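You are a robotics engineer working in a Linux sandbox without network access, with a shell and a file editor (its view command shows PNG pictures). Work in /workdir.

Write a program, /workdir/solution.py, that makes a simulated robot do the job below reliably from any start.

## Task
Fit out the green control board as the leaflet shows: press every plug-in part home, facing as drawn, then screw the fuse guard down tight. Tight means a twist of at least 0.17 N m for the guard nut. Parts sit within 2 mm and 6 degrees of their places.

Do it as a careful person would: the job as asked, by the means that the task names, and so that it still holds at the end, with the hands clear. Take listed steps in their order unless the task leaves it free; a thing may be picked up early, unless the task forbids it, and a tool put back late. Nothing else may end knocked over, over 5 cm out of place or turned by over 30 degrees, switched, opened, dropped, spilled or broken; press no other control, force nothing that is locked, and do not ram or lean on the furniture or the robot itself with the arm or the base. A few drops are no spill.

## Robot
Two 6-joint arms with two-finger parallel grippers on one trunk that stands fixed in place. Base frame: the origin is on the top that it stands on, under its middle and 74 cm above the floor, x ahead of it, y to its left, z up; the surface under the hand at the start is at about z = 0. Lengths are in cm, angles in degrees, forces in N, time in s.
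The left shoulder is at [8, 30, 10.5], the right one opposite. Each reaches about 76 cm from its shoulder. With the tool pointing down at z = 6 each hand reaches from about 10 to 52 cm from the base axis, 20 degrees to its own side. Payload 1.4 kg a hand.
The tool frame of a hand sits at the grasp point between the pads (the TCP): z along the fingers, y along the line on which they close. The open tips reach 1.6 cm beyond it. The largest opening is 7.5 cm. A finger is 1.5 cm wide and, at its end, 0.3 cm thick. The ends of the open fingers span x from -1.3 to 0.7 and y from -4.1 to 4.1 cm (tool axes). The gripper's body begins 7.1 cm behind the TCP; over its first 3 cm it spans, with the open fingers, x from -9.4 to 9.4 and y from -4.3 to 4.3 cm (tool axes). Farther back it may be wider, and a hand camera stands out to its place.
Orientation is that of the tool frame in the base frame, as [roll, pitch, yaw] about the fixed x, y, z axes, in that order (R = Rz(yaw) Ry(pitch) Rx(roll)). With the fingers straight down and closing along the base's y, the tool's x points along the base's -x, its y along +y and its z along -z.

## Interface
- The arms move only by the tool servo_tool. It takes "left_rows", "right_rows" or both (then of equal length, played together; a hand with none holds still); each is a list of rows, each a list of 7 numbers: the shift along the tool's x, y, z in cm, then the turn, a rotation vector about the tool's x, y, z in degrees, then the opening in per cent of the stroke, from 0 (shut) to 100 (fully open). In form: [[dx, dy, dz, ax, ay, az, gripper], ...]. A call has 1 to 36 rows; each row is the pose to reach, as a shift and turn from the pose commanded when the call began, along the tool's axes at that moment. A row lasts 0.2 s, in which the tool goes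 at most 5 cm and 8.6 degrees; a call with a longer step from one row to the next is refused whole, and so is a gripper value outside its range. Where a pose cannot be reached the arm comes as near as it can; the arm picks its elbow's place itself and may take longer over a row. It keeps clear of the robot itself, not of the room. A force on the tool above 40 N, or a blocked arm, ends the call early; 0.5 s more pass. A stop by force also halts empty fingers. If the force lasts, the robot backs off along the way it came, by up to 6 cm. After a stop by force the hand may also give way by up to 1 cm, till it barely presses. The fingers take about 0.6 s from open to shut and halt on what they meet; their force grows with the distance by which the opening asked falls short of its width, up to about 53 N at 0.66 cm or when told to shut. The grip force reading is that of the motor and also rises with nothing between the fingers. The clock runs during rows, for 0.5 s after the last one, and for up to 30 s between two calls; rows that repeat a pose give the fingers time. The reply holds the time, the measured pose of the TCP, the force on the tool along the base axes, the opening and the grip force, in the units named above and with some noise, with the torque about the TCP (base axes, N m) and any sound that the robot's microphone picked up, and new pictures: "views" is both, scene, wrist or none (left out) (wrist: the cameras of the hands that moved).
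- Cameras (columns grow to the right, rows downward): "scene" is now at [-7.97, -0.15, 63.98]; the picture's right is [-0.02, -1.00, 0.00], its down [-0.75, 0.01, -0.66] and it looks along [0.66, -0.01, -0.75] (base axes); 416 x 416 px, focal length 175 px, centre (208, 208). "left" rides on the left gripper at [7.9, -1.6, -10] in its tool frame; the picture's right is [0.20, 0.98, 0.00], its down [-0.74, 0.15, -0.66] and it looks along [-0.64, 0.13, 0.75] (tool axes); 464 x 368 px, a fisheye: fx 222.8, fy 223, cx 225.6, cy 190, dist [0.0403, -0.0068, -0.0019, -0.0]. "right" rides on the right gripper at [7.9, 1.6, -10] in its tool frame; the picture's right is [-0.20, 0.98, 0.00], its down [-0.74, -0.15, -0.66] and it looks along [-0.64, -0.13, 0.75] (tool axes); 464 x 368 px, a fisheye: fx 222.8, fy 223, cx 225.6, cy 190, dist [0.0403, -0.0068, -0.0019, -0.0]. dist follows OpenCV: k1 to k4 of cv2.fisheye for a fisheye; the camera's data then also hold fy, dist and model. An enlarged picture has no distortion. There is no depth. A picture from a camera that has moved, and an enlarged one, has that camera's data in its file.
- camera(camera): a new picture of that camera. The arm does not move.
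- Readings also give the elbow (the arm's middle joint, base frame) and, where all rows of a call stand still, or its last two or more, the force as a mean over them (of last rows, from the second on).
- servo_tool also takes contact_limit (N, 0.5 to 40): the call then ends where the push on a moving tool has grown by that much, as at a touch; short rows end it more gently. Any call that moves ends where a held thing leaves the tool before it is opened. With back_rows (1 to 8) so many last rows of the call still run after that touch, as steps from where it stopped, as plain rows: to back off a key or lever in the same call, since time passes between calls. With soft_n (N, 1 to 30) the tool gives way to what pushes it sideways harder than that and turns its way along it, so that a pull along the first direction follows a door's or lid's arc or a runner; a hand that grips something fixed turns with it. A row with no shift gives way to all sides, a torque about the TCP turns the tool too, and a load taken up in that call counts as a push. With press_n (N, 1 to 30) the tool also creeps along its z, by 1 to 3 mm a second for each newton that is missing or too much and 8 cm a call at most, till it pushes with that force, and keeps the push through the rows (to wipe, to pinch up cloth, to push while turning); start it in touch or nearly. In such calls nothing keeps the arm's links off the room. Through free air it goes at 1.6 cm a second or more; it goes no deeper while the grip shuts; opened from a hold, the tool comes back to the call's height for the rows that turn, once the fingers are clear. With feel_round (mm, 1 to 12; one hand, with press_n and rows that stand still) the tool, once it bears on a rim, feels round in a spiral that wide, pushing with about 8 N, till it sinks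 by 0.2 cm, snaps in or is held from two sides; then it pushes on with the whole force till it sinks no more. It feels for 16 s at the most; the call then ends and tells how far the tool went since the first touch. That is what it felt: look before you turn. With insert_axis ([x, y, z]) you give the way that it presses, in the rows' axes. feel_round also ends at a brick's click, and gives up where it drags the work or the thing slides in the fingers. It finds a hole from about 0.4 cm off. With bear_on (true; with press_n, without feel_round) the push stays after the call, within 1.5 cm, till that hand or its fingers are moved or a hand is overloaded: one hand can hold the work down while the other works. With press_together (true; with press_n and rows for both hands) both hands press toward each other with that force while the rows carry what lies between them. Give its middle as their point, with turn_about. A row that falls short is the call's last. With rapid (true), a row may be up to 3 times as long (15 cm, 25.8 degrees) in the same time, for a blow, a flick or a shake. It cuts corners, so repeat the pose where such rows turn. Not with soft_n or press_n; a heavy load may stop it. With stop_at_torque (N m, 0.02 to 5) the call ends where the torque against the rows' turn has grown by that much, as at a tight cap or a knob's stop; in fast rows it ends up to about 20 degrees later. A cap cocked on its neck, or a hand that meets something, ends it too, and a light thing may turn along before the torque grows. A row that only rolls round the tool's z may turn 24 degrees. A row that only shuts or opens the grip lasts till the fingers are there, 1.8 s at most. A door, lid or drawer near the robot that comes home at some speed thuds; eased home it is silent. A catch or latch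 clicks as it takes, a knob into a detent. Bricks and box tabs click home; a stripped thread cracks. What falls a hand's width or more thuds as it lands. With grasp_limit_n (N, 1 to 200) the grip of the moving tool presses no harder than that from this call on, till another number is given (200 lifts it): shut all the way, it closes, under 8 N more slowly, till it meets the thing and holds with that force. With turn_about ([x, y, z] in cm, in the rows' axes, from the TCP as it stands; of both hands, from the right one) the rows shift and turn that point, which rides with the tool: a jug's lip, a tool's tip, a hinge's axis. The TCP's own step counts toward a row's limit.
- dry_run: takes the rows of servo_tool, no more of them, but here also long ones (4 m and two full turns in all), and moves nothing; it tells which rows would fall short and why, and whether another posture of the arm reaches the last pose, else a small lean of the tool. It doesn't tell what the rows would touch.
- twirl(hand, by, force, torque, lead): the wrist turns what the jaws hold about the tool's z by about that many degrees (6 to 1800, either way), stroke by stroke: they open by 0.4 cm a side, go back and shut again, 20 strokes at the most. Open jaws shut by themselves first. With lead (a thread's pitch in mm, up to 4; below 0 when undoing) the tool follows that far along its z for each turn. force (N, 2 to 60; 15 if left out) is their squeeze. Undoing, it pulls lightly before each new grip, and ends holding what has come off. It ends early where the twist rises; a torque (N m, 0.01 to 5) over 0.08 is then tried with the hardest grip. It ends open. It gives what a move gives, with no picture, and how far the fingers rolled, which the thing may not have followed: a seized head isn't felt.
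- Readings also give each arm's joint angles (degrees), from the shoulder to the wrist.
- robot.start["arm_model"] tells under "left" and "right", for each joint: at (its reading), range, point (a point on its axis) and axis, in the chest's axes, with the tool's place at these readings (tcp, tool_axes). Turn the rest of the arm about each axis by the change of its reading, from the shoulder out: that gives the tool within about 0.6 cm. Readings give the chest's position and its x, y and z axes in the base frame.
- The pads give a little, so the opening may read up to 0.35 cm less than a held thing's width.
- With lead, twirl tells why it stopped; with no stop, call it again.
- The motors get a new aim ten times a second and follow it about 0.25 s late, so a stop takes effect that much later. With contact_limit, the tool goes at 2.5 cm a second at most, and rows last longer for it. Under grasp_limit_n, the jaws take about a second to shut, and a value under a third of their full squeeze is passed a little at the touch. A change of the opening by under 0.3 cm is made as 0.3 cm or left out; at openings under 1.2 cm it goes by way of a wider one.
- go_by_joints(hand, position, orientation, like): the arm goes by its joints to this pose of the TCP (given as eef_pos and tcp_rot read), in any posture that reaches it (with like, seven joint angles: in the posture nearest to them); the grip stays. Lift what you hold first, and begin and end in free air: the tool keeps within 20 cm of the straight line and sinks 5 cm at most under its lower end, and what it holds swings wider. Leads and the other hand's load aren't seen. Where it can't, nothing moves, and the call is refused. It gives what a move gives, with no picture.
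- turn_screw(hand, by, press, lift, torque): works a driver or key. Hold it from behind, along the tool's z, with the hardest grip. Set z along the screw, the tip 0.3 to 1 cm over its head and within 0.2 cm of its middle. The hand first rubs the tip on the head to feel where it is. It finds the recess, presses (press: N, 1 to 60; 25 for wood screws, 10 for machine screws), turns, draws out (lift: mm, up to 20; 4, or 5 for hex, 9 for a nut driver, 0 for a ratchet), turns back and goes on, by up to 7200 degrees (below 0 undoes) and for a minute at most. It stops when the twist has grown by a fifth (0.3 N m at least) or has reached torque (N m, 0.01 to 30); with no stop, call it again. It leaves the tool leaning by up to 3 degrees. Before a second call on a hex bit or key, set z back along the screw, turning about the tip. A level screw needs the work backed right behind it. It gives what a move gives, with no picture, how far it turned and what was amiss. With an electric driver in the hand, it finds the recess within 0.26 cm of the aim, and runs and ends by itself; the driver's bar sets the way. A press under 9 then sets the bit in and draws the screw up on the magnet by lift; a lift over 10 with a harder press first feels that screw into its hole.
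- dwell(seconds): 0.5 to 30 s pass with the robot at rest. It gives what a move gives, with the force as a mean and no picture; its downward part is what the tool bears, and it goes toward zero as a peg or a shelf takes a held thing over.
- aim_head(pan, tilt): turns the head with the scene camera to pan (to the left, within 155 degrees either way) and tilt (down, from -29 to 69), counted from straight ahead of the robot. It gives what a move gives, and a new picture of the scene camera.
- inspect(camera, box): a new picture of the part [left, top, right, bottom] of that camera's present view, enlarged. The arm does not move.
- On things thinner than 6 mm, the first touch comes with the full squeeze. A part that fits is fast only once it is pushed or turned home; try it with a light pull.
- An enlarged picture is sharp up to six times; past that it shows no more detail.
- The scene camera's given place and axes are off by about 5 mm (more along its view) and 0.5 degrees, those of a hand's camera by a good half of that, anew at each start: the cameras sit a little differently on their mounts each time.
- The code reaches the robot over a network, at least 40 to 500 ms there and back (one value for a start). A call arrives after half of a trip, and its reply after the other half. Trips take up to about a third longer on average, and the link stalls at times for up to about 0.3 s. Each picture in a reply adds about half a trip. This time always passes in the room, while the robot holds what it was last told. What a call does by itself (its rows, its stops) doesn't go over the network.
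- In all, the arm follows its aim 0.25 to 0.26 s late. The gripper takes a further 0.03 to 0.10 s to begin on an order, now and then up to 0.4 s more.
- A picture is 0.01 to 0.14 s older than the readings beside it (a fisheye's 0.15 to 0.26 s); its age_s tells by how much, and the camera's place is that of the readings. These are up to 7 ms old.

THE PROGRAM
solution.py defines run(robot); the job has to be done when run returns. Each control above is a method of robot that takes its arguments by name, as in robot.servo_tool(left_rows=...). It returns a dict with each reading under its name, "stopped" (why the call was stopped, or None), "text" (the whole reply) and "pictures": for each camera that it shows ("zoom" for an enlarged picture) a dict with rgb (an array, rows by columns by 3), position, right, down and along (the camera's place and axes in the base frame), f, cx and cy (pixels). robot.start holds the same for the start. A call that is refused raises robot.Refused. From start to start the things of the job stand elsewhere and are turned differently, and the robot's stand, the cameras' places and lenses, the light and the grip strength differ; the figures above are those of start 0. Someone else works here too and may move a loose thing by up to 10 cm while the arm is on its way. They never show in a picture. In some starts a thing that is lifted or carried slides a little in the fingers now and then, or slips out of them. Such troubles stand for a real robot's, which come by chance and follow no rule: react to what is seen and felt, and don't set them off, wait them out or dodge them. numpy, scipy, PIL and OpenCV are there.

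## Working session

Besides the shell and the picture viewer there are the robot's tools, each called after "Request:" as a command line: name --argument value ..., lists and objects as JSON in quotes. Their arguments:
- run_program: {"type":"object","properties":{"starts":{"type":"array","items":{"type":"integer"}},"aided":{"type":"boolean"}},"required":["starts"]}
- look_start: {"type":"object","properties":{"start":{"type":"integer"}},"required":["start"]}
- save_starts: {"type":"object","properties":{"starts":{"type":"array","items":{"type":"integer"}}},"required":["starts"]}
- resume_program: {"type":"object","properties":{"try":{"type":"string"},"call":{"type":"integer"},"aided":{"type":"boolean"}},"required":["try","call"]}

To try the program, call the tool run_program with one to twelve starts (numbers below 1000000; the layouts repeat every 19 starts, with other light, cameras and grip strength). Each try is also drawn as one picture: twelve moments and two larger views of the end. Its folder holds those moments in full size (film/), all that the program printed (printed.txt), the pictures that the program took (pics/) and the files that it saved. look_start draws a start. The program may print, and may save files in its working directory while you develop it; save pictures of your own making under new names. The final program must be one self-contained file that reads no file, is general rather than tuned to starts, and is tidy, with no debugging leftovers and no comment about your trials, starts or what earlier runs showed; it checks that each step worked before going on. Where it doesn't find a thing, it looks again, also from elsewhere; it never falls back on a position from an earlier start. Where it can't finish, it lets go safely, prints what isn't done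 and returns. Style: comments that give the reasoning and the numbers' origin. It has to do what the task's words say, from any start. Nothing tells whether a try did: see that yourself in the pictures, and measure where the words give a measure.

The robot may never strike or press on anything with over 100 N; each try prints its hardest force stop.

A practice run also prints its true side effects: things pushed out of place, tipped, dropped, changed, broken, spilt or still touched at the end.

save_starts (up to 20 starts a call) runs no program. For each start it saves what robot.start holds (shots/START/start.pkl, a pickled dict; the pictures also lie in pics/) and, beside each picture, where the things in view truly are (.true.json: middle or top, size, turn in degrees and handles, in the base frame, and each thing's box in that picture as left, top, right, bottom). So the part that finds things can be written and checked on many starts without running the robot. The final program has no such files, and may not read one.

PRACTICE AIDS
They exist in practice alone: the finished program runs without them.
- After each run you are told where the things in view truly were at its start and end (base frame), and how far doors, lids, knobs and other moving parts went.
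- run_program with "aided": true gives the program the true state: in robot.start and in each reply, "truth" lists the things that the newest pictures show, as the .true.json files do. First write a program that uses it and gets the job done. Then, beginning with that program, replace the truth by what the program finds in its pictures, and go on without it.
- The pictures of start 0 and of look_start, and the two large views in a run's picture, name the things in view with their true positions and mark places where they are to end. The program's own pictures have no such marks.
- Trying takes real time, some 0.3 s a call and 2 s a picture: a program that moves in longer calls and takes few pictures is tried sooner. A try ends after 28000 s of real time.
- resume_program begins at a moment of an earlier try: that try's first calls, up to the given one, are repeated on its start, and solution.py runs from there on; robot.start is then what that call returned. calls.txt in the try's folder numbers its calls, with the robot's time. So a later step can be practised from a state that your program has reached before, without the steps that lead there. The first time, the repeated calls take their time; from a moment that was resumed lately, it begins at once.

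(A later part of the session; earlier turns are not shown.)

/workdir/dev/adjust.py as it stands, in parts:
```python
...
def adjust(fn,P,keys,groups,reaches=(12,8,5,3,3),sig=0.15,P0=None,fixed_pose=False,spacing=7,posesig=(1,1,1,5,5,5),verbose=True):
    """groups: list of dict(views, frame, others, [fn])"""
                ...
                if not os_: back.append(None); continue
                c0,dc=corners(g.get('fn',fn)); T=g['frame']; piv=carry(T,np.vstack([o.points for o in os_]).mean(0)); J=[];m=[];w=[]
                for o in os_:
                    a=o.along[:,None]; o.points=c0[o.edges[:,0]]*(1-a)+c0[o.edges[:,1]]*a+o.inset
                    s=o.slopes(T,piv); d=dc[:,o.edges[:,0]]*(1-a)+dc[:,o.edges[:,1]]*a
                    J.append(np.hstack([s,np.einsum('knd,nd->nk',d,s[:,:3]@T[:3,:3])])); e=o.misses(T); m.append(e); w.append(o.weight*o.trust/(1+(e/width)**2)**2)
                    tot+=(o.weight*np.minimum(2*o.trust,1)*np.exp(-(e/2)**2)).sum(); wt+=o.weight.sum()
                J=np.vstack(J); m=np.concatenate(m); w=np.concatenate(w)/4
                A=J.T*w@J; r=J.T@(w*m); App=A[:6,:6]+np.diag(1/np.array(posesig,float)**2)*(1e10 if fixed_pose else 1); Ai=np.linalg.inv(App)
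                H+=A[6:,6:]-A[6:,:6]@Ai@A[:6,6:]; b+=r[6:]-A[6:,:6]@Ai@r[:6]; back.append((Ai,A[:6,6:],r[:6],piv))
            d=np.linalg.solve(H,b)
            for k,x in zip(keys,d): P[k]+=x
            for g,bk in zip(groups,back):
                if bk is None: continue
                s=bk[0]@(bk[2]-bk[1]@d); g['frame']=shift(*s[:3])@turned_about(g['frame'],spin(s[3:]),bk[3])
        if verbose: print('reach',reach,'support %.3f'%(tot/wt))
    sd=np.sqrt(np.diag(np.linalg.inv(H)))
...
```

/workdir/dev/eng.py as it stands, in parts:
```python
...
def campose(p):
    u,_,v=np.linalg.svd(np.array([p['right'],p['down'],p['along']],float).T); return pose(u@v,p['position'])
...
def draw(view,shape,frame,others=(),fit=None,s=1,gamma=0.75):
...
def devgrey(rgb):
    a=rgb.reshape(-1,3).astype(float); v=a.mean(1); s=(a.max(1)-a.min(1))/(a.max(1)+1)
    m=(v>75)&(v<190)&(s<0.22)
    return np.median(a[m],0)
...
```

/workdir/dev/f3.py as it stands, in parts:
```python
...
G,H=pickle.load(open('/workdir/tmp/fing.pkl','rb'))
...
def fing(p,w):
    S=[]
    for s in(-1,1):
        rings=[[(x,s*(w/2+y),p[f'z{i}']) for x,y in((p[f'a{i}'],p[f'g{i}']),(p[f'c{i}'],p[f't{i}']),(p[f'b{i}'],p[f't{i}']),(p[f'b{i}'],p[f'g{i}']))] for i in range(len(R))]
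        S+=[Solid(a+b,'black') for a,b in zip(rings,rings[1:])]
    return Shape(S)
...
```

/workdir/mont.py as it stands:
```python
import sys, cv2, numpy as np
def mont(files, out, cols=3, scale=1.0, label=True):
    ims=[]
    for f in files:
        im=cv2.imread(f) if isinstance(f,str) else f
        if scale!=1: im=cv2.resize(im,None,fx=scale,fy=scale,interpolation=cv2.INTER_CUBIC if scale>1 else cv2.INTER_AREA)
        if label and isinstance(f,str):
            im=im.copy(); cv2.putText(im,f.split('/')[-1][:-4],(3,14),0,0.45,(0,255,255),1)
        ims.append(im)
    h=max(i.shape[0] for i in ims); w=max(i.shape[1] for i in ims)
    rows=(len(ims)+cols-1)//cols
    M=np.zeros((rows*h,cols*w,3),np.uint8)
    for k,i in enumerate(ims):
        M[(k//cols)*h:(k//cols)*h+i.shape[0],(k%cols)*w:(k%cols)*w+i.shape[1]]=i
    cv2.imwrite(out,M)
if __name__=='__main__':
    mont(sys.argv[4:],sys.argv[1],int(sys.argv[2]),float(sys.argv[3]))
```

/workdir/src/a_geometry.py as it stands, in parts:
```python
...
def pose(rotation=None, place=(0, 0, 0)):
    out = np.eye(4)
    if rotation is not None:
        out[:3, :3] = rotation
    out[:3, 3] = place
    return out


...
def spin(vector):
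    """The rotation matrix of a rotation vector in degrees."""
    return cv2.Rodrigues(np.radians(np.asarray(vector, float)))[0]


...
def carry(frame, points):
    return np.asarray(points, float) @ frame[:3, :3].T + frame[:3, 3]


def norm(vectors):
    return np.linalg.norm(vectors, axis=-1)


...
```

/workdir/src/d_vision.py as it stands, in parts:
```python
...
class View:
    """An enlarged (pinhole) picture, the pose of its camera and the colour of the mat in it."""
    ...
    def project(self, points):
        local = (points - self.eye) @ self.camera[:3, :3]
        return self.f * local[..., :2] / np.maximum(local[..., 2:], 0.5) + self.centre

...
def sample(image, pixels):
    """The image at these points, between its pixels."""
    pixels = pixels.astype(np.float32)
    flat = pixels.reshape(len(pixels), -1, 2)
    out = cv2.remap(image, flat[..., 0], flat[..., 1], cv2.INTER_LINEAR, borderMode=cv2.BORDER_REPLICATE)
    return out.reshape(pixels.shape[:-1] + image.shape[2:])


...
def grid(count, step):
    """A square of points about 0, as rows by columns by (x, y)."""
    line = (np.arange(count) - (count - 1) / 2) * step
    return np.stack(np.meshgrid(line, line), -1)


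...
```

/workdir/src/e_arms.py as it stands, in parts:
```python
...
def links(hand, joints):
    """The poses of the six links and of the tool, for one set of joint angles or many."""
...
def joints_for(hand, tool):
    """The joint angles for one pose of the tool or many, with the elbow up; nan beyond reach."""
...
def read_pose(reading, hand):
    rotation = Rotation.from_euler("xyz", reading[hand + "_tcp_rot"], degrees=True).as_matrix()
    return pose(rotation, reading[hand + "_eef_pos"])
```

View /workdir/tmp/a.png

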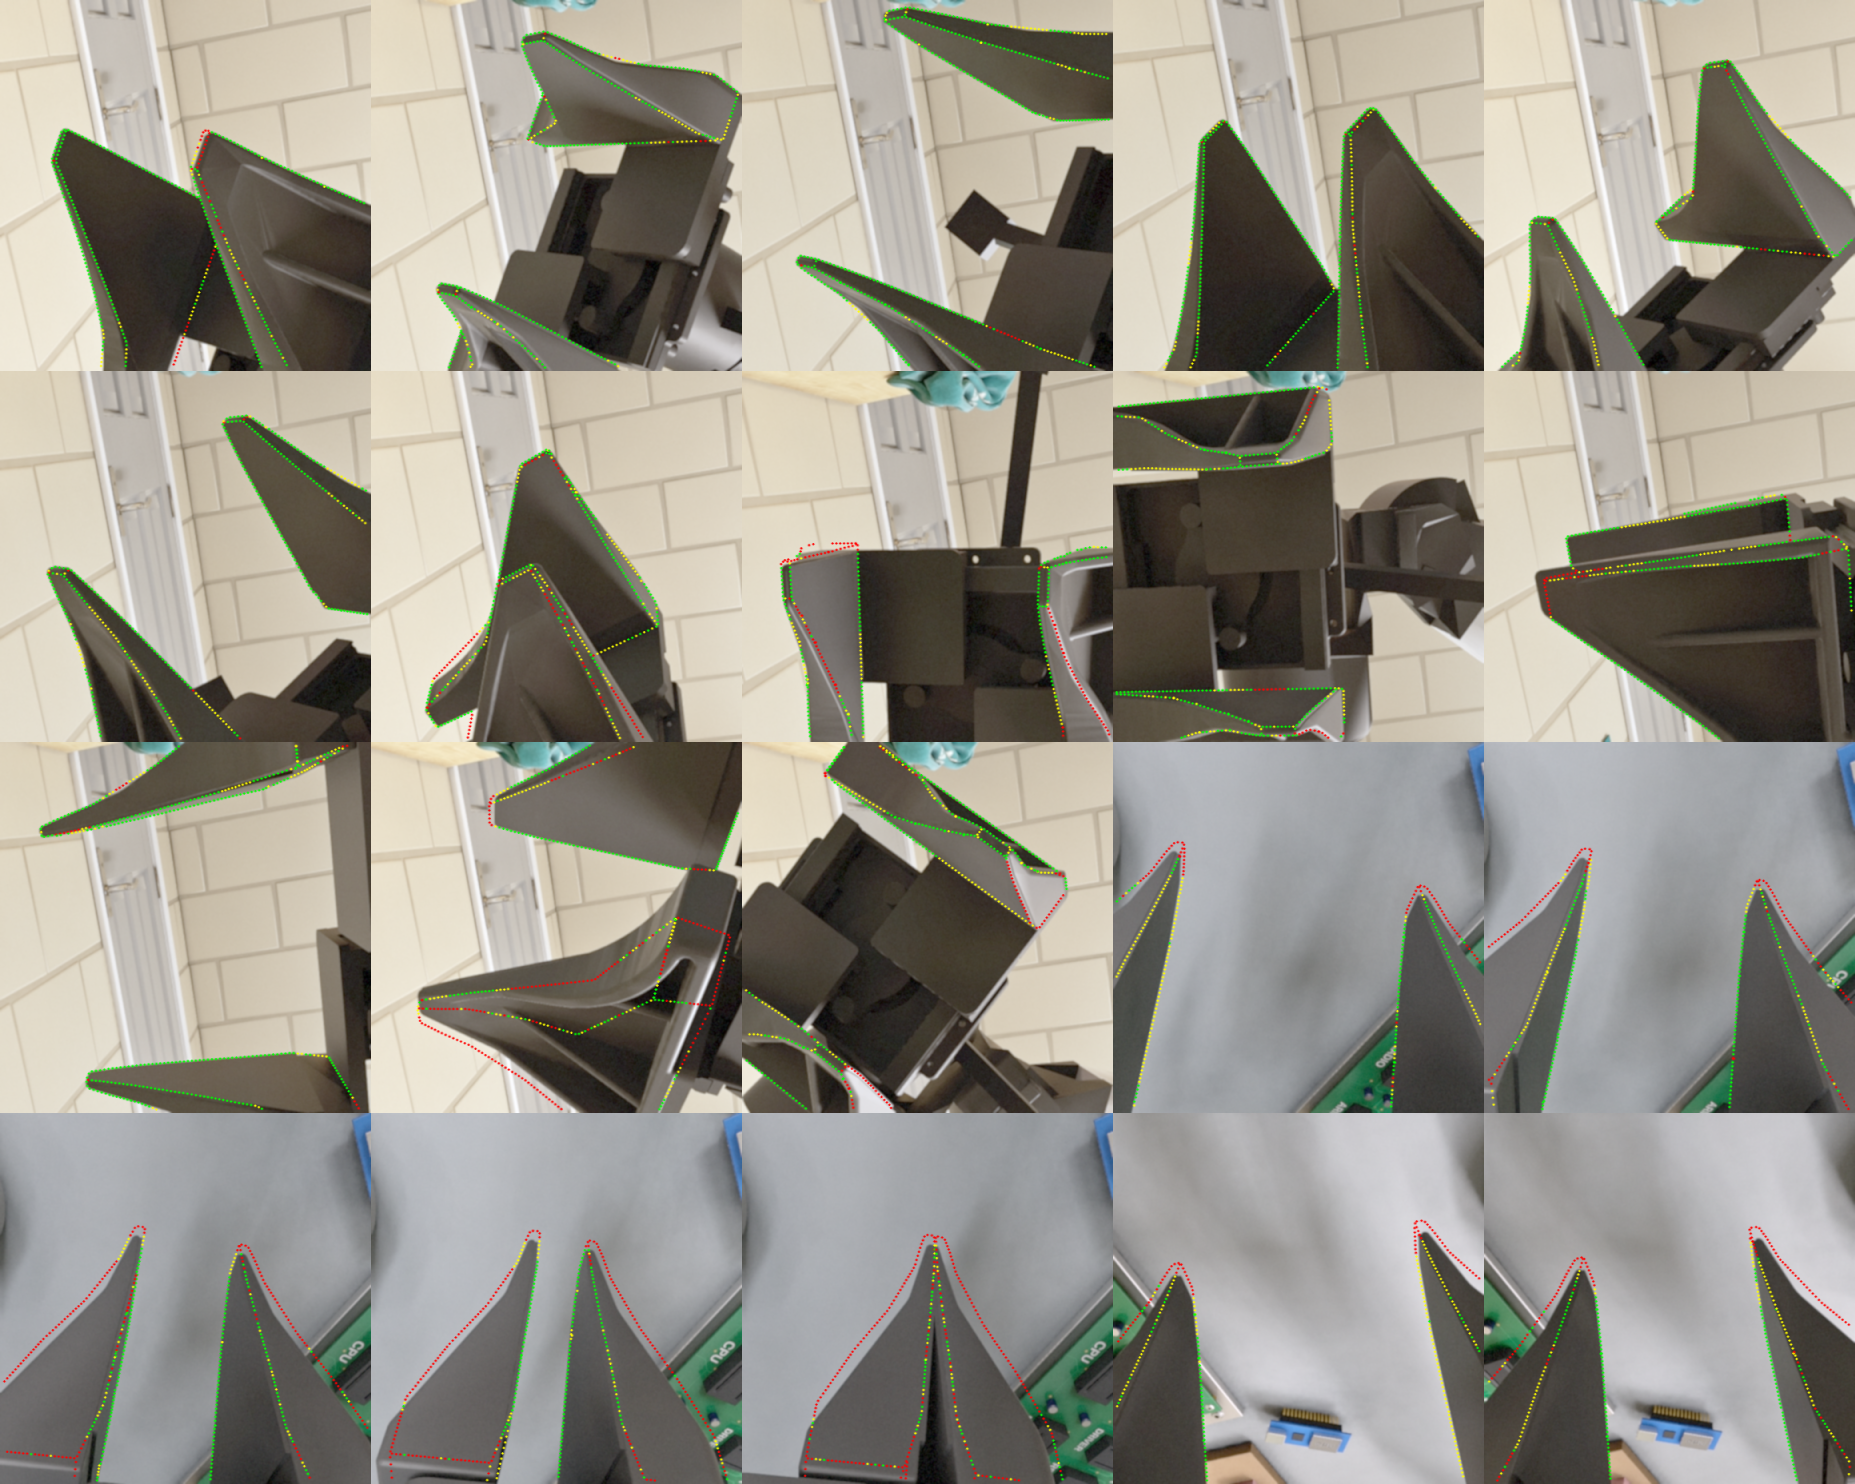

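```bash
cd /workdir; sed -i "s/np.diag(1\/np.array(posesig,float)\*\*2)/np.diag(1\/np.array(g.get('posesig',posesig),float)**2)/" dev/adjust.py
cat > dev/f4.py <<'E'
exec(open('f3.py').read().split("groups=[]")[0])
P=pickle.load(open('/workdir/tmp/PF1.pkl','rb'))
for i in range(len(R)): P[f'z{i}']=[1.58,.9,-.2,-2.2,-3.7,-5.2,-6.4][i]
fn75=lambda p:fing(p,7.5)
groups=[dict(views=[H[i][0],H[i+1][0]],frame=H[i][2]['left'],others=[(fing(P,7.5),H[i][2]['right'])],fn=fn75) for i in range(0,len(H),2) if i not in(22,18)]
own=[dict(views=[v],frame=np.eye(4),others=[],posesig=(1e-3,)*6,fn=(lambda w:lambda p:fing(p,w))(w)) for v,w in G if v.f>300]
keys=[k for k in P if k[0]!='z']
P1=adjust(fn75,P,keys,groups+own,reaches=(16,12,8,5,4,3),sig=.2,posesig=(.2,.2,.2,.3,.3,.3),spacing=6)
ims=[draw(g['views'][1],fing(P1,7.5),g['frame'],gamma=.5) for g in groups[:5]]+[draw(g['views'][0],g['fn'](P1),np.eye(4),gamma=.5) for g in own]
pickle.dump(P1,open('/workdir/tmp/PF2.pkl','wb'))
for i in range(len(R)): print([round(P1[f'{n}{i}'],2) for n in 'zacbgt'])
mont(ims,'/workdir/tmp/a.png',5,.8)
E
cd dev; time python f4.py
```

```text
reach 16 support 0.497
reach 12 support 0.567
reach 8 support 0.606
reach 5 support 0.644
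reach 4 support 0.657
reach 3 support 0.664
a0=0.510(26) b0=-0.533(22) g0=0.049(7) t0=0.295(11) c0=0.463(25) a1=0.553(20) b1=-1.166(19) g1=0.037(6) t1=0.439(9) c1=0.519(20) a2=0.543(14) b2=-2.160(17) g2=0.054(4) t2=0.599(9) c2=0.491(16) a3=0.549(14) b3=-3.966(18) g3=0.179(4) t3=1.154(10) c3=0.533(16) a4=0.556(15) b4=-5.372(33) g4=0.272(5) t4=1.827(12) c4=0.548(20) a5=0.521(18) b5=-9.301(24) g5=0.345(5) t5=2.382(10) c5=0.526(23) a6=0.664(22) b6=-9.598(40) g6=0.610(10) t6=2.460(12) c6=0.665(22)
[1.58, np.float64(0.51), np.float64(0.46), np.float64(-0.53), np.float64(0.05), np.float64(0.3)]
[0.9, np.float64(0.55), np.float64(0.52), np.float64(-1.17), np.float64(0.04), np.float64(0.44)]
[-0.2, np.float64(0.54), np.float64(0.49), np.float64(-2.16), np.float64(0.05), np.float64(0.6)]
[-2.2, np.float64(0.55), np.float64(0.53), np.float64(-3.97), np.float64(0.18), np.float64(1.15)]
[-3.7, np.float64(0.56), np.float64(0.55), np.float64(-5.37), np.float64(0.27), np.float64(1.83)]
[-5.2, np.float64(0.52), np.float64(0.53), np.float64(-9.3), np.float64(0.34), np.float64(2.38)]
[-6.4, np.float64(0.66), np.float64(0.67), np.float64(-9.6), np.float64(0.61), np.float64(2.46)]
real	0m18.771s
user	0m18.102s
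sys	0m0.356s
```

View /workdir/tmp/a.png

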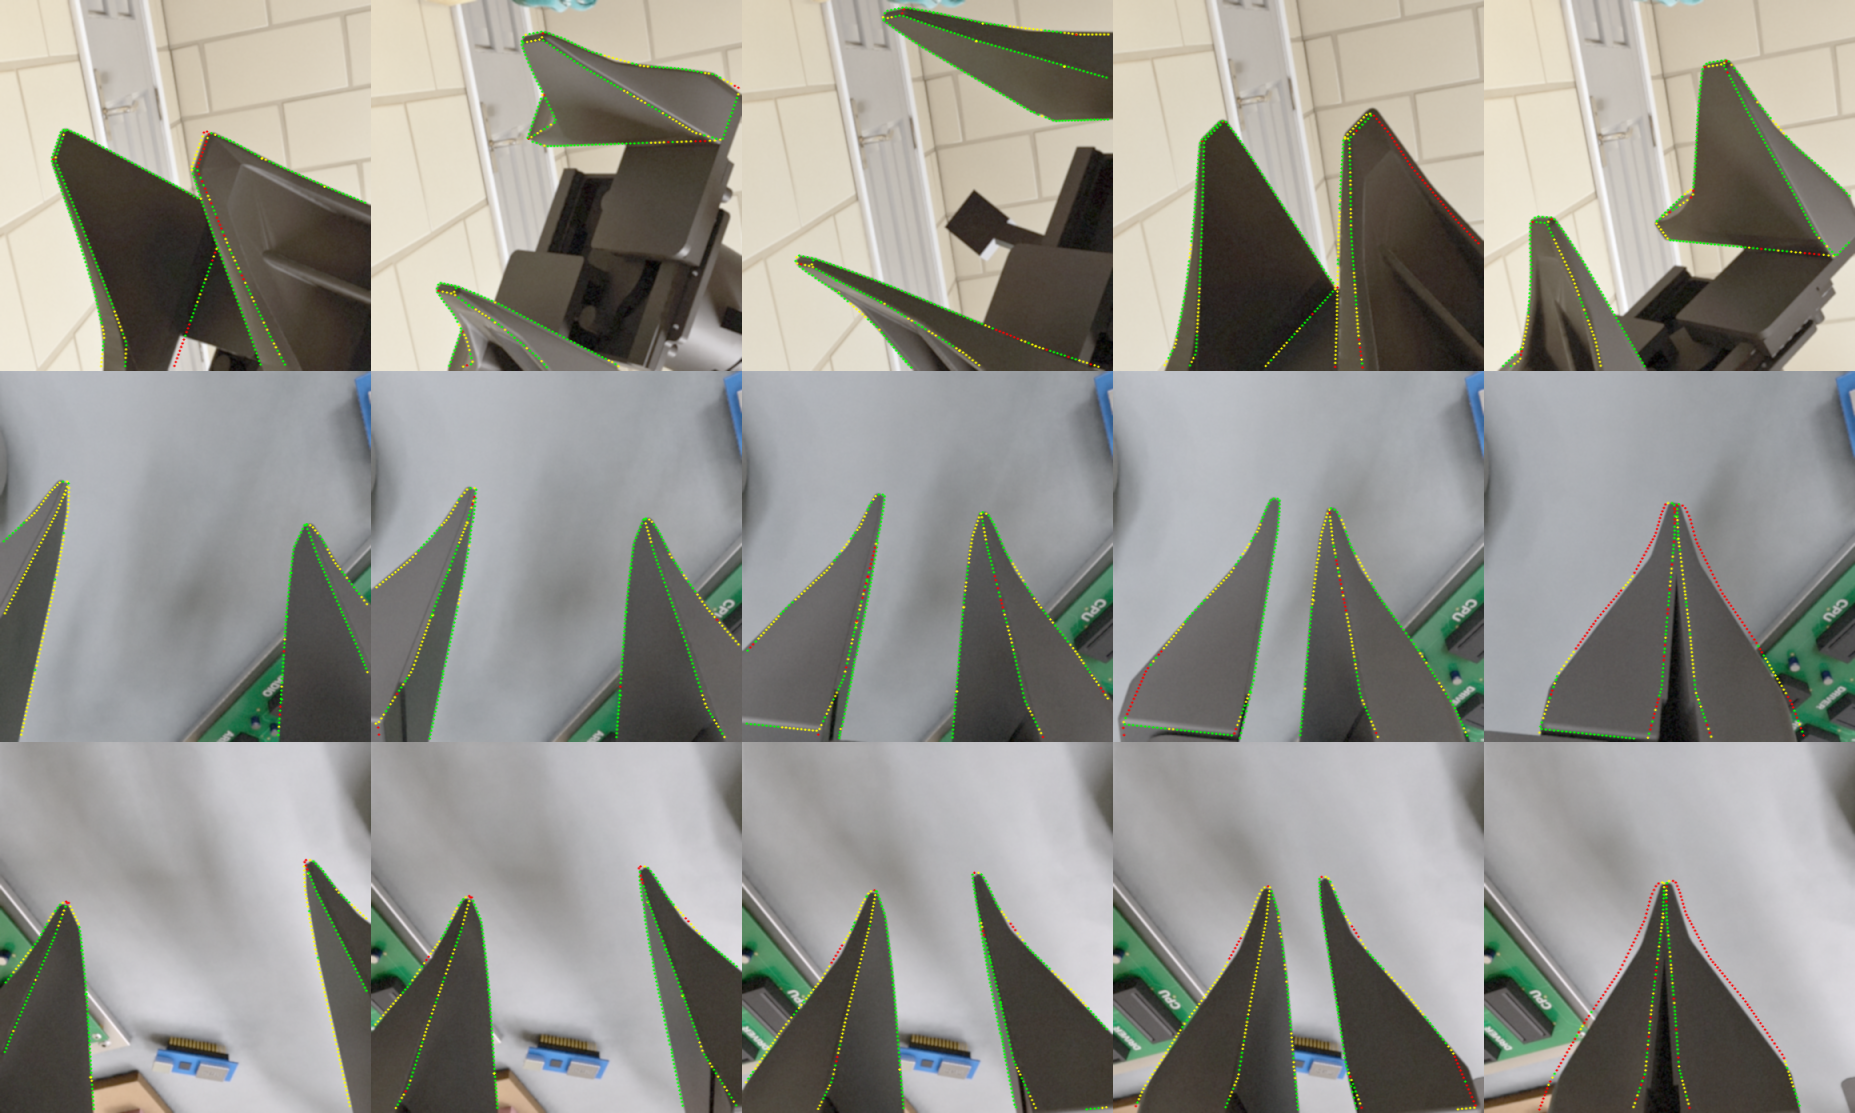

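```bash
cd /workdir
cat > dev/tr.py <<'E'
from eng import *
def truth(k):
    T={}
    for f in glob.glob(f'/workdir/shots/{k%19}/pics/*.true.json'):
        for t in json.load(open(f))['things']: T[(t['name'],tuple(t['centre']))]=t
    return list(T.values())
if __name__=='__main__':
    import collections
    print(collections.Counter(t['name'] for k in range(19) for t in truth(k)))
    for k in range(19):
        print(k,[(t['name'][:7],t['centre'],t['yaw'],t['tilt']) for t in truth(k) if 'board' in t['name'] or 'nut' in t['name'] or 'stand' in t['name']])
E
cd dev; python tr.py | cut -c1-330
```

```text
Counter({'driver module': 57, 'cube relay': 37, 'white standoff': 31, 'guard nut': 27, 'fuse guard': 19, 'green fuse': 19, 'orange fuse': 19, 'blue fuse': 19, 'processor module': 19, 'radio module': 19, 'yellow fuse': 18, 'arming plug': 18, 'guard board': 1, 'module board': 1})
0 [('white s', [26.8, -15.4, 2.3], -126.0, 0), ('white s', [22.6, -35.7, 1.7], 45.0, 0), ('guard n', [44.3, -23.0, 0.8], -16.0, 0)]
1 [('white s', [25.5, -52.3, 1.7], 65.0, 0), ('guard n', [16.4, -21.2, 0.8], 109.0, 0), ('guard n', [31.0, -22.3, 1.0], 151.0, 48)]
2 [('white s', [41.9, -12.8, 1.7], -21.0, 0), ('white s', [39.9, -35.7, 1.7], -35.0, 0), ('guard n', [36.2, -23.3, 0.8], 89.0, 4)]
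3 [('white s', [43.1, 15.6, 1.7], 72.0, 0), ('white s', [35.7, -32.6, 1.7], -44.0, 0), ('guard n', [42.7, -24.6, 0.8], 124.0, 0)]
4 [('white s', [43.3, -11.9, 1.7], 168.0, 0), ('guard n', [21.0, -35.7, 0.8], -70.0, 0), ('guard n', [43.0, -6.8, 0.8], -112.0, 0)]
5 [('white s', [22.6, -32.4, 1.7], -104.0, 0), ('guard n', [44.0, -42.0, 0.8], -164.0, 0), ('guard n', [26.8, -25.4, 0.8], 17.0, 0)]
6 [('white s', [44.1, -24.4, 1.7], 121.0, 0), ('white s', [13.2, -54.0, 2.8], -42.0, 0), ('guard n', [30.8, -30.4, 1.5], 145.0, 13)]
7 [('white s', [24.8, -33.8, 1.7], 103.0, 0), ('white s', [13.8, -20.5, 1.7], -61.0, 0), ('guard n', [39.0, 0.5, 1.1], 85.0, 90), ('guard n', [25.9, -8.5, 1.9], 63.0, 0)]
8 [('white s', [19.4, -39.1, 1.7], -117.0, 0), ('guard n', [25.9, -22.7, 0.8], -86.0, 0), ('guard n', [23.6, -48.6, 0.8], 97.0, 0)]
9 [('white s', [42.2, -35.2, 1.7], 122.0, 0), ('white s', [34.5, -45.6, 1.7], -112.0, 0), ('guard n', [40.8, -17.4, 0.8], 15.0, 3)]
10 [('white s', [24.0, -18.9, 1.7], 150.0, 0), ('white s', [34.8, -9.7, 2.8], -119.0, 0), ('guard n', [49.4, 11.6, 0.8], 172.0, 0), ('guard n', [26.5, 0.4, 0.8], 38.0, 180)]
11 [('white s', [43.8, -15.0, 1.7], -64.0, 0), ('white s', [42.0, -8.9, 1.7], -94.0, 0), ('guard n', [46.8, -9.9, 0.8], 143.0, 0)]
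12 [('white s', [43.3, -28.5, 1.7], -44.0, 0), ('white s', [41.7, -22.4, 1.7], -100.0, 0), ('guard n', [20.3, -36.1, 0.8], -141.0, 0)]
13 [('white s', [25.3, -29.0, 1.7], 170.0, 0), ('guard n', [42.6, -14.2, 0.8], -17.0, 0), ('guard n', [46.9, -20.1, 0.8], 135.0, 0)]
14 [('white s', [41.8, -27.9, 1.7], 18.0, 0), ('guard n', [20.2, -21.5, 0.8], 179.0, 180), ('guard b', [37.8, -41.6, 1.2], -85.0, 0)]
15 [('white s', [31.3, -28.1, 1.7], 16.0, 0), ('white s', [48.4, -11.6, 1.7], 65.0, 0), ('guard n', [47.0, -16.4, 0.8], -7.0, 0)]
16 [('white s', [25.4, -62.1, 1.7], -111.0, 0), ('white s', [45.8, -33.4, 1.7], -151.0, 0), ('guard n', [46.6, -38.0, 0.8], 128.0, 0)]
17 [('white s', [44.4, -8.8, 1.7], 77.0, 0), ('guard n', [19.9, -1.3, 0.8], -47.0, 0), ('guard n', [27.0, -42.4, 0.8], -175.0, 0), ('module ', [35.5, 27.7, 1.1], -90.0, 0)]
18 [('white s', [21.9, -23.3, 1.7], 81.0, 0), ('white s', [43.4, -26.4, 1.7], -23.0, 0), ('guard n', [29.4, -19.5, 0.8], -48.0, 180)]
```

```bash
cd /workdir; cat > dev/v2.py <<'E'
from eng import *
from tr import truth
def tiles(k):
    st=pickle.load(open(f'/workdir/runs/010_start{k}/start.pkl','rb')); g=devgrey(st['pictures']['scene']['rgb'][150:300,100:300]); V=[]
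    for f in sorted(glob.glob(f'/workdir/runs/010_start{k}/p*.pkl')):
        p=pickle.load(open(f,'rb')); v=View(p,campose(p),g); v.tag=p['tag']; v.read=p['read']; V.append(v)
    return V
def rect(V,T,half,z,res=.04):
    g=grid(int(2*half/res),res)*[1,-1]; P=carry(T,np.dstack([g,np.full(g.shape[:2],z)])); c=carry(T,[0,0,z])
    v=min([v for v in V if v.tag=='out'],key=lambda v:norm(v.project(c)-208))
    im=(np.clip(sample(v.rgb,v.project(P))*.5,0,1)**.8*255).astype('uint8')[:,:,::-1].copy(); n=len(im)
    for i in range(-int(half),int(half)+1):
        u=int(n/2+i/res)
        if i%2==0:
            cv2.line(im,(u,0),(u,n),(0,0,255) if i==0 else (255,255,0),1); cv2.line(im,(0,u),(n,u),(0,0,255) if i==0 else (255,255,0),1)
    return im
if __name__=='__main__':
    ims=[]
    for k in(14,18,2):
        V=tiles(k); g=np.stack(np.meshgrid(np.arange(85,-85,-.18),np.arange(75,-10,-.18)),-1)[...,::-1]; P=np.dstack([g,np.full(g.shape[:2],1.)])
        best=np.full(g.shape[:2],1e9); im=np.zeros(g.shape[:2]+(3,),np.float32)
        for v in V[:10]:
            u=v.project(P); d=np.abs(u-208).max(-1); m=(d<best)&(d<207); im[m]=sample(v.rgb,u)[m]; best[m]=d[m]
        ims.append((np.clip(im*.5,0,1)**.8*255).astype('uint8')[:,:,::-1].copy())
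    V=tiles(14); ims.append(rect(V,pose(spin(-85*Z),[37.8,-41.6,0]),12,1.1,.05))
    mont(ims,'/workdir/tmp/a.png',2,1)
E
cd dev; python v2.py
```

```text
(no output)
```

View /workdir/tmp/a.png

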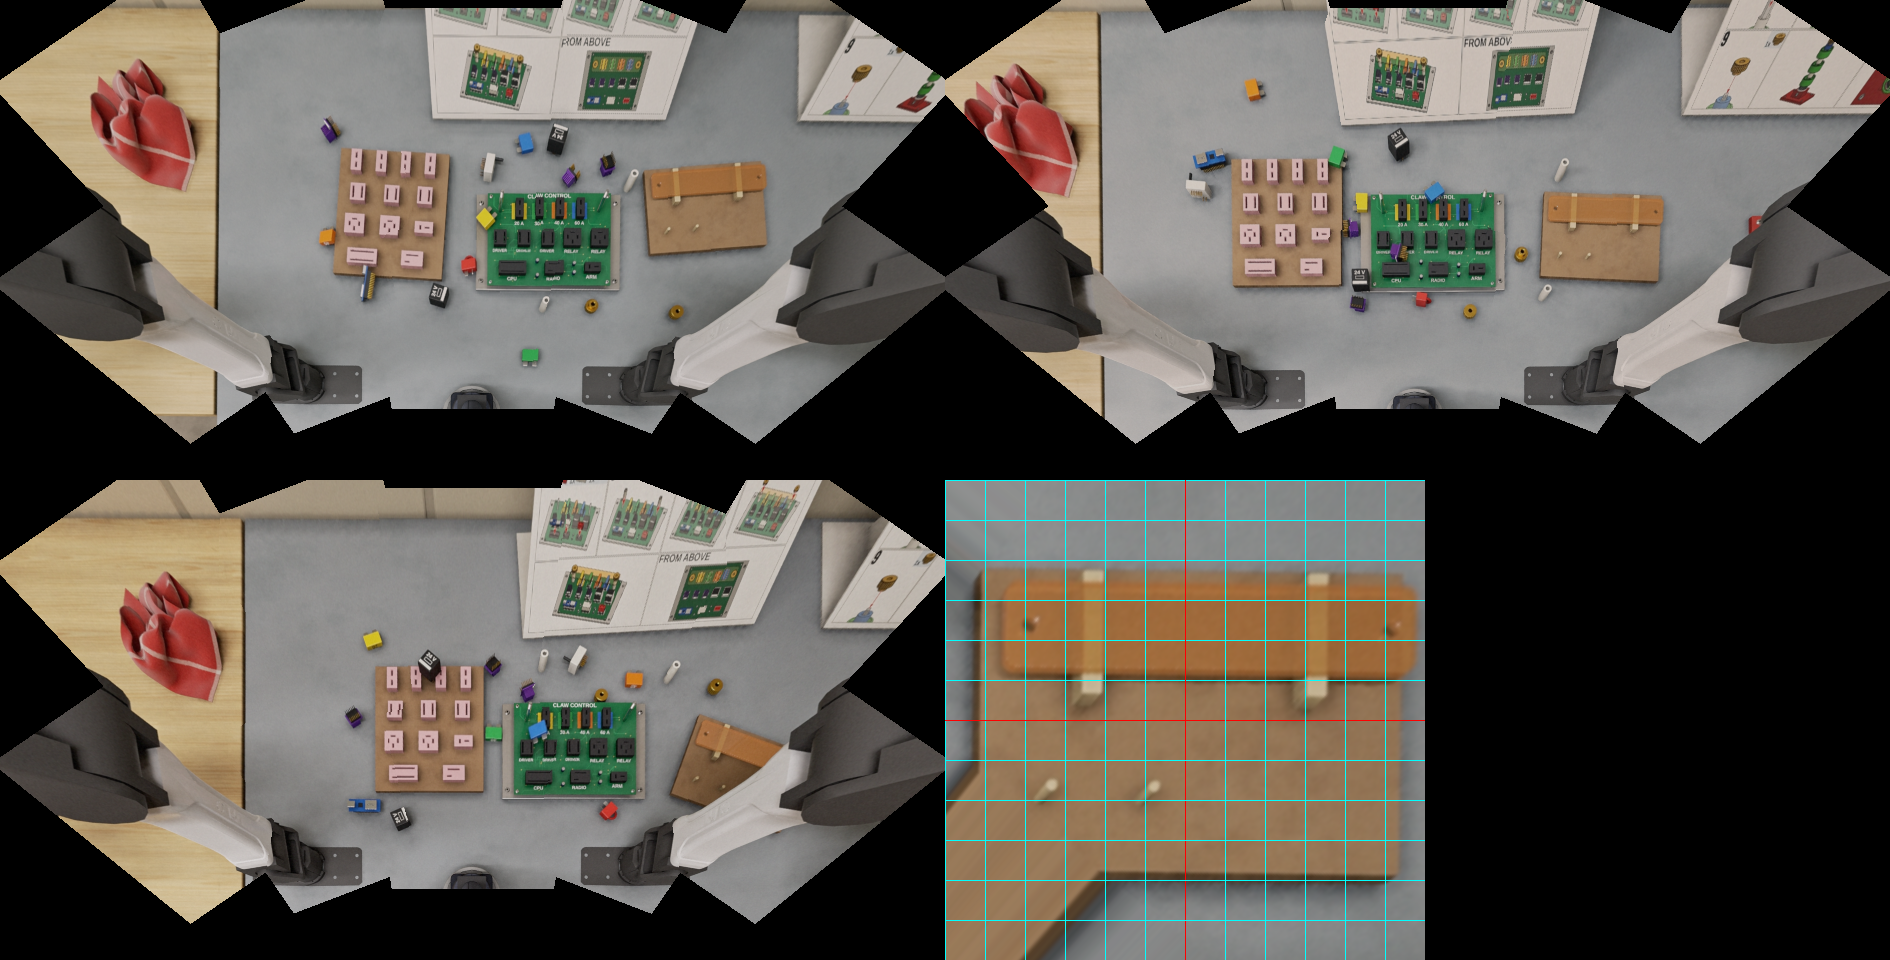

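```bash
cd /workdir; cat > dev/v3.py <<'E'
from v2 import *
V=tiles(18)
T=pose(spin(-90*Z),[75-222*.18,85-(1287-945)*.18,0])
a=rect(V,T,13,2.1,.03)
V=tiles(18); T=pose(spin(-92*Z),[75-236*.18,85-(1602-945)*.18,0]); b=rect(V,T,13,2.1,.03)
mont([a,b],'/workdir/tmp/a.png',2,1)
E
cd dev; python v3.py
```

```text
(no output)
```

View /workdir/tmp/a.png

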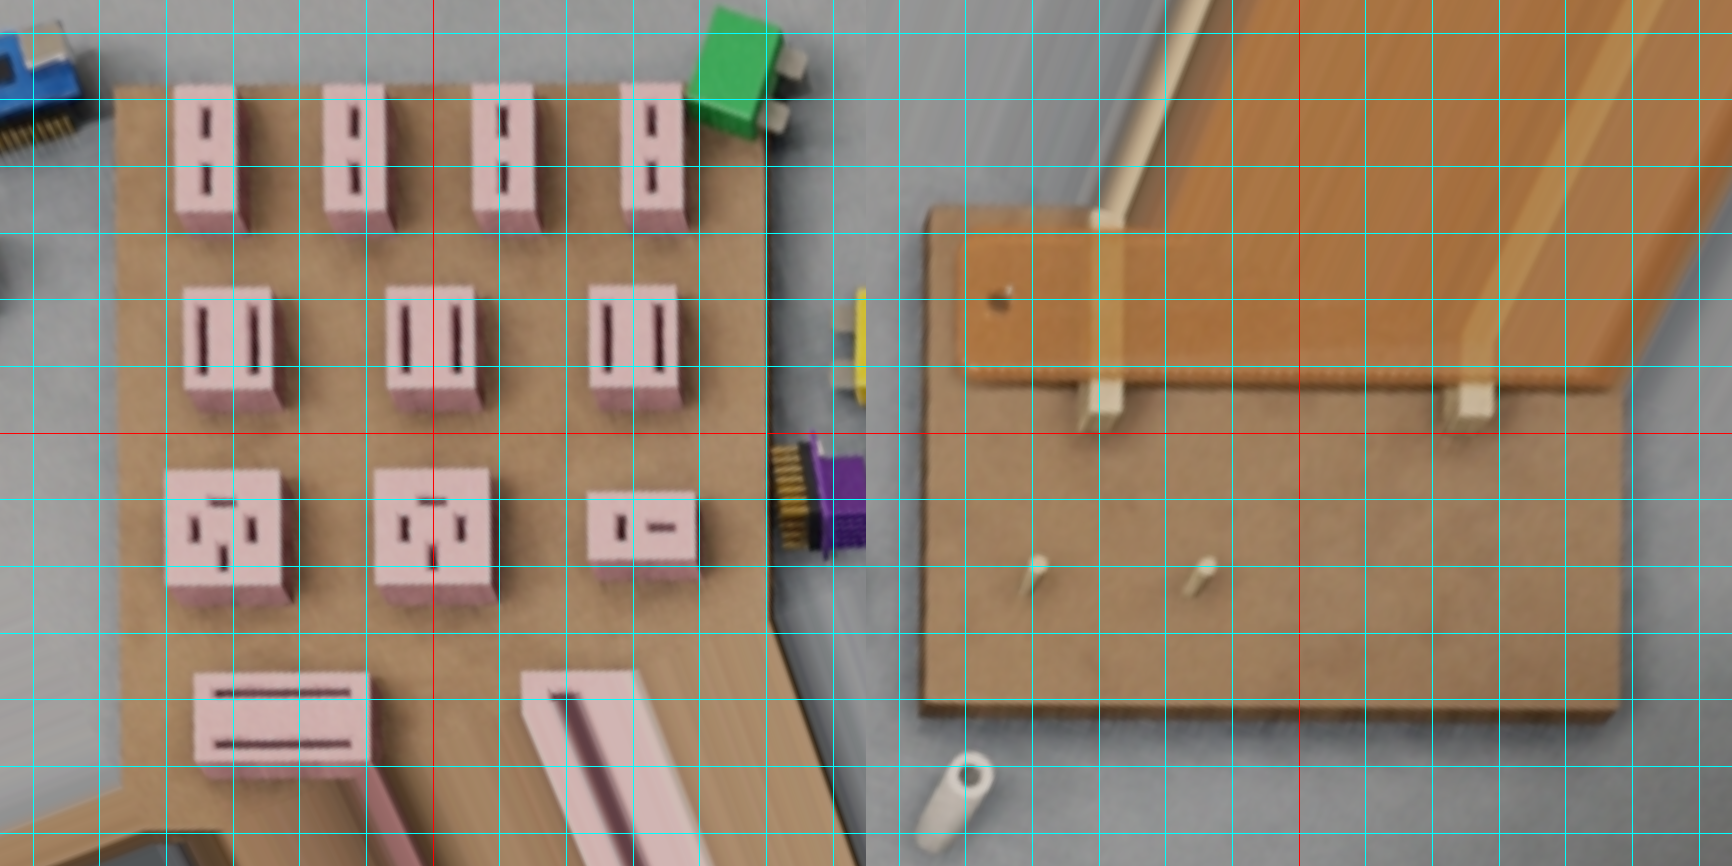

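```bash
cd /workdir; cat > dev/k1.py <<'E'
from eng import *
def jac(h,q):
    L=links(h,q); p=L[-1][:3,3]; A=[L[j][:3,:3]@AXES[j] for j in range(6)]
    return np.array([np.r_[np.cross(a,p-L[j][:3,3])/100,a] for j,a in enumerate(A)]).T
for k in(0,19,38,57):
  for h in('left','right'):
    Tq=[];Lg=[]
    for f in sorted(glob.glob(f'/workdir/runs/009_start{k}/p*.pkl')):
        p=pickle.load(open(f,'rb'))
        if p['cam']!=h: continue
        r=p['read']; q=joints_for(h,read_pose(r,h)); F=r.get(h+'_mean force',r[h+'_wrist_force'])
        Tq.append(jac(h,q).T@np.r_[F,r[h+'_moment']]); Lg.append(np.radians(p['aim']-q))
    if len(Tq)<5: continue
    Tq=np.array(Tq);Lg=np.array(Lg)
    print(k,h,len(Tq),np.array([np.polyfit(Lg[:,j],Tq[:,j],1) for j in range(6)]).T.round(2).tolist(),[round(np.corrcoef(Lg[:,j],Tq[:,j])[0,1],2) for j in range(6)])
E
cd dev; python k1.py | sed 's/np.float64//g'; head -c 1500 ../runs/008_start*/log.txt | head -60
```

```text
0 left 37 [[0.18, 8.68, -35.39, 8.72, -2.51, -0.43], [-0.0, 0.05, 0.0, 0.02, -0.02, -0.02]] [(0.0), (0.55), (-0.9), (0.36), (-0.38), (-0.06)]
0 right 35 [[-15.82, 6.43, -27.79, 13.05, -0.07, -1.26], [-0.02, 0.06, -0.01, 0.03, -0.01, -0.0]] [(-0.42), (0.6), (-0.87), (0.63), (-0.01), (-0.18)]
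19 left 14 [[-22.58, 3.09, -25.67, 6.7, -1.11, -4.71], [-0.02, 0.2, 0.0, 0.2, -0.03, -0.03]] [(-0.39), (0.29), (-0.76), (0.29), (-0.25), (-0.78)]
38 left 37 [[-10.12, 5.48, -37.2, 9.13, -1.14, -2.2], [-0.0, 0.11, -0.09, 0.05, 0.0, -0.0]] [(-0.23), (0.38), (-0.9), (0.36), (-0.24), (-0.34)]
38 right 37 [[-23.51, 4.74, -35.62, 11.49, 0.18, -1.69], [0.02, 0.07, -0.13, 0.04, 0.0, -0.01]] [(-0.55), (0.45), (-0.94), (0.57), (0.03), (-0.3)]
57 left 37 [[-10.29, 7.56, -29.54, 12.09, -1.46, -0.99], [0.02, 0.08, -0.07, 0.05, 0.0, 0.01]] [(-0.28), (0.42), (-0.86), (0.55), (-0.24), (-0.16)]
57 right 37 [[-12.68, 4.35, -31.44, 4.42, 0.07, -1.49], [-0.01, 0.12, -0.07, 0.06, 0.01, 0.01]] [(-0.39), (0.38), (-0.84), (0.19), (0.01), (-0.24)]
==> ../runs/008_start0/log.txt <==
[-24.08464331   1.08150178 113.51024171 -24.5917435  -65.91535669
   0.        ] [ 21.29710899  14.39220397 109.52191223 -33.9141162   68.70289101
  90.        ]
A {'stopped': None, 'clock': 4.3, 'left_eef_pos': [36.62, 0.18, 22.09], 'left_tcp_rot': [-114.7, 86.8, 158.4], 'left_wrist_force': [0.1, -0.8, 1.7], 'left_moment': [0.06, -0.01, -0.02], 'left_gripper_width': 7.5, 'left_finger_force': 0.0, 'left_joint angles': [24.0, 0.2, 0.0, 126.0, -33.2, 27.0, 0.3], 'right_eef_pos': [35.67, -29.6, 20.5], 'right_tcp_rot': [178.9, 29.8, 179.7], 'right_wrist_force': [-0.2, -1.1, -0.6], 'right_moment': [0.07, 0.07, -0.01], 'right_gripper_width': 7.5, 'right_finger_force': 0.0, 'right_joint angles': [0.2, -10.2, 0.0, 97.7, 62.7, 89.2, 0.5]}
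B {'stopped': None, 'clock': 5.9, 'left_eef_pos': [36.21, 0.02, 23.0], 'left_tcp_rot': [47.3, 89.6, -42.0], 'left_wrist_force': [-0.9, 0.1, 0.9], 'left_moment': [0.03, 0.04, 0.04], 'left_gripper_width': 7.5, 'left_finger_force': 0.1, 'left_joint angles': [24.0, 0.2, 0.0, 126.1, -36.9, 24.8, 0.3], 'right_eef_pos': [37.1, -7.9, 22.17], 'right_tcp_rot': [90.7, 0.6, 176.2], 'right_wrist_force': [-0.6, -0.5, 0.4], 'right_moment': [-0.05, 0.03, -0.04], 'right_gripper_width': 7.5, 'right_finger_force': 0.0, 'right_joint angles': [8.6, 9.1, 0.0, 127.6, -43.4, 12.5, 86.2]}
g {'stopped': None, 'clock': 7.7, 'left_eef_pos': [36.16, 0.0, 22.99], 'left_tcp_rot': [46.8, 89.6, -42.6], 'left_wrist_force': [-0.2, 0.5, 0.6], 'left_mean force': [0.43, 0.02, 0.76], 'lef
==> ../runs/008_start19/log.txt <==
[-35.33512047  -8.1976902  133.65560764 -35.45791744  -9.66487953
 -90.        ] [ 4.50000000e+01 -1.52073410e+01  1.27521250e+02 -2.23139087e+01
  5.77975565e-15  0.00000000e+00]
A {'stopped': None, 'clock': 3.7, 'left_eef_pos': [36.42, 0.18, 20.93], 'left_tcp_rot': [-93.5, 3.4, -134.1], 'left_wrist_force': [0.2, -0.6, 0.6], 'left_moment': [0.11, 0.01, 0.01], 'left_gripper_width': 7.49, 'left_finger_force': 0.1, 'left_joint angles': [35.2, -8.9, 0.0, 146.3, -43.8, 81.4, 86.1], 'right_eef_pos': [35.72, -29.59, 20.45], 'right_tcp_rot': [178.8, 29.7, 179.6], 'right_wrist_force': [0.0, 1.5, 1.3], 'right_moment': [0.03, 0.09, -0.02], 'right_gripper_width': 7.49, 'right_finger_force': 0.2, 'right_joint angles': [0.2, -10.1, 0.0, 97.7, 62.6, 89.1, 0.5]}
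B {'stopped': None, 'clock': 5.1, 'left_eef_pos': [36.41, 0.11, 22.56], 'left_tcp_rot': [-90.0, 0.8, -134.0], 'left_wrist_force': [0.0, 0.0, 0.6], 'left_moment': [0.06, 0.02, -0.01], 'left_gripper_width': 7.49, 'left_finger_force': 0.0, 'left_joint angles': [35.2, -8.9, 0.0, 146.3, -47.4, 81.3, 89.2], 'right_eef_pos': [30.11, -5.55, 20.44], 'right_tcp_rot': [169.7, 85.5, -144.6], 'right_wrist_force': [0.4, 0.6, 2.2], 'right_moment': [-0.03, 0.05, 0.02], 'right_gripper_width': 7.49, 'right_finger_force': 0.1, 'right_joint angles': [44.9, -37.5, 0.0, 152.1, -20.2, 89.2, 0.7]}
g {'stopped': None, 'clock': 6.8, 'left_eef_pos': [36.37, 0.1, 22.59], 'left_tcp_rot': [-89.8, 0.9, -134.1], 'left_wrist_force': [-0.6, 0.5, 2.4], 'left_mean for
==> ../runs/008_start38/log.txt <==
A {'stopped': None, 'clock': 3.9, 'left_eef_pos': [35.64, 29.7, 20.44], 'left_tcp_rot': [-179.4, 29.7, -179.4], 'left_wrist_force': [0.4, 0.2, 1.3], 'left_moment': [-0.02, 0.05, -0.03], 'left_gripper_width': 7.5, 'left_finger_force': 0.0, 'left_joint angles': [0.4, -10.2, 0.0, 97.8, 62.7, 89.9, 0.8], 'right_eef_pos': [30.61, -46.4, 7.37], 'right_tcp_rot': [180.0, 2.1, 145.5], 'right_wrist_force': [-0.5, 0.2, -0.4], 'right_moment': [0.02, -0.03, -0.03], 'right_gripper_width': 7.5, 'right_finger_force': 0.1, 'right_joint angles': [-33.8, 13.8, 0.0, 100.5, 63.6, 90.0, 0.7]}
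shut {'stopped': None, 'clock': 5.9, 'left_eef_pos': [35.63, 29.71, 20.42], 'left_tcp_rot': [-179.4, 29.7, -179.4], 'left_wrist_force': [-0.3, -0.7, 1.4], 'left_mean force': [0.43, -0.25, 1.24], 'left_moment': [-0.03, 0.06, 0.02], 'left_gripper_width': 7.5, 'left_finger_force': 0.0, 'left_joint angles': [0.4, -10.2, 0.0, 97.9, 62.7, 89.9, 0.8], 'right_eef_pos': [30.54, -46.39, 7.37], 'right_tcp_rot': [179.9, 2.0, 145.6], 'right_wrist_force': [0.4, 0.5, 1.3], 'right_mean force': [0.33, -0.29, 0.32], 'right_moment': [-0.01, -0.03, -0.02], 'right_gripper_width': 0.0, 'right_finger_force': 35.4, 'right_joint angles': [-33.8, 13.8, 0.0, 100.5, 63.7, 90.0, 0.6], "right joints allow a turn about the tool's z of": [120.0, -120.0]}
touch3 {'stopped': "stopped in row 8 (right hand): the force on the tool changed by as much as was asked; the commanded pose now lies on the row's line, as far along as the tool got", 'cloc
==> ../runs/008_start57/log.txt <==
A {'stopped': None, 'clock': 4.0, 'left_eef_pos': [35.68, 29.7, 20.5], 'left_tcp_rot': [-179.3, 29.8, -179.4], 'left_wrist_force': [-0.1, -1.1, 0.2], 'left_moment': [0.03, 0.05, 0.01], 'left_gripper_width': 7.5, 'left_finger_force': 0.1, 'left_joint angles': [0.3, -10.2, 0.0, 97.7, 62.7, 89.8, 0.8], 'right_eef_pos': [48.38, -42.03, 5.97], 'right_tcp_rot': [179.6, 1.2, 163.4], 'right_wrist_force': [-3.1, 1.1, -1.4], 'right_moment': [0.0, -0.07, 0.0], 'right_gripper_width': 7.5, 'right_finger_force': 0.1, 'right_joint angles': [-16.0, 52.6, 0.0, 43.1, 83.1, 89.6, 0.6]}
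shut {'stopped': None, 'clock': 5.8, 'left_eef_pos': [35.67, 29.71, 20.48], 'left_tcp_rot': [-179.3, 29.8, -179.4], 'left_wrist_force': [0.4, 0.3, 0.8], 'left_mean force': [0.37, -0.43, 1.29], 'left_moment': [-0.04, 0.07, 0.05], 'left_gripper_width': 7.5, 'left_finger_force': 0.0, 'left_joint angles': [0.3, -10.2, 0.0, 97.8, 62.7, 89.8, 0.8], 'right_eef_pos': [48.14, -41.97, 6.2], 'right_tcp_rot': [179.6, 0.7, 163.4], 'right_wrist_force': [-3.2, 1.5, -1.6], 'right_mean force': [-3.24, 1.09, -1.05], 'right_moment': [-0.03, -0.01, -0.02], 'right_gripper_width': 0.0, 'right_finger_force': 40.3, 'right_joint angles': [-16.1, 52.6, 0.0, 42.6, 84.1, 89.6, 0.6], "right joints allow a turn about the tool's z of": [120.0, -120.0]}
touch3 {'stopped': "stopped in row 6 (right hand): the force on the tool changed by as much as was asked; the commanded pose now lies on the row's line, as far along as the tool got", 'clock': 9
```

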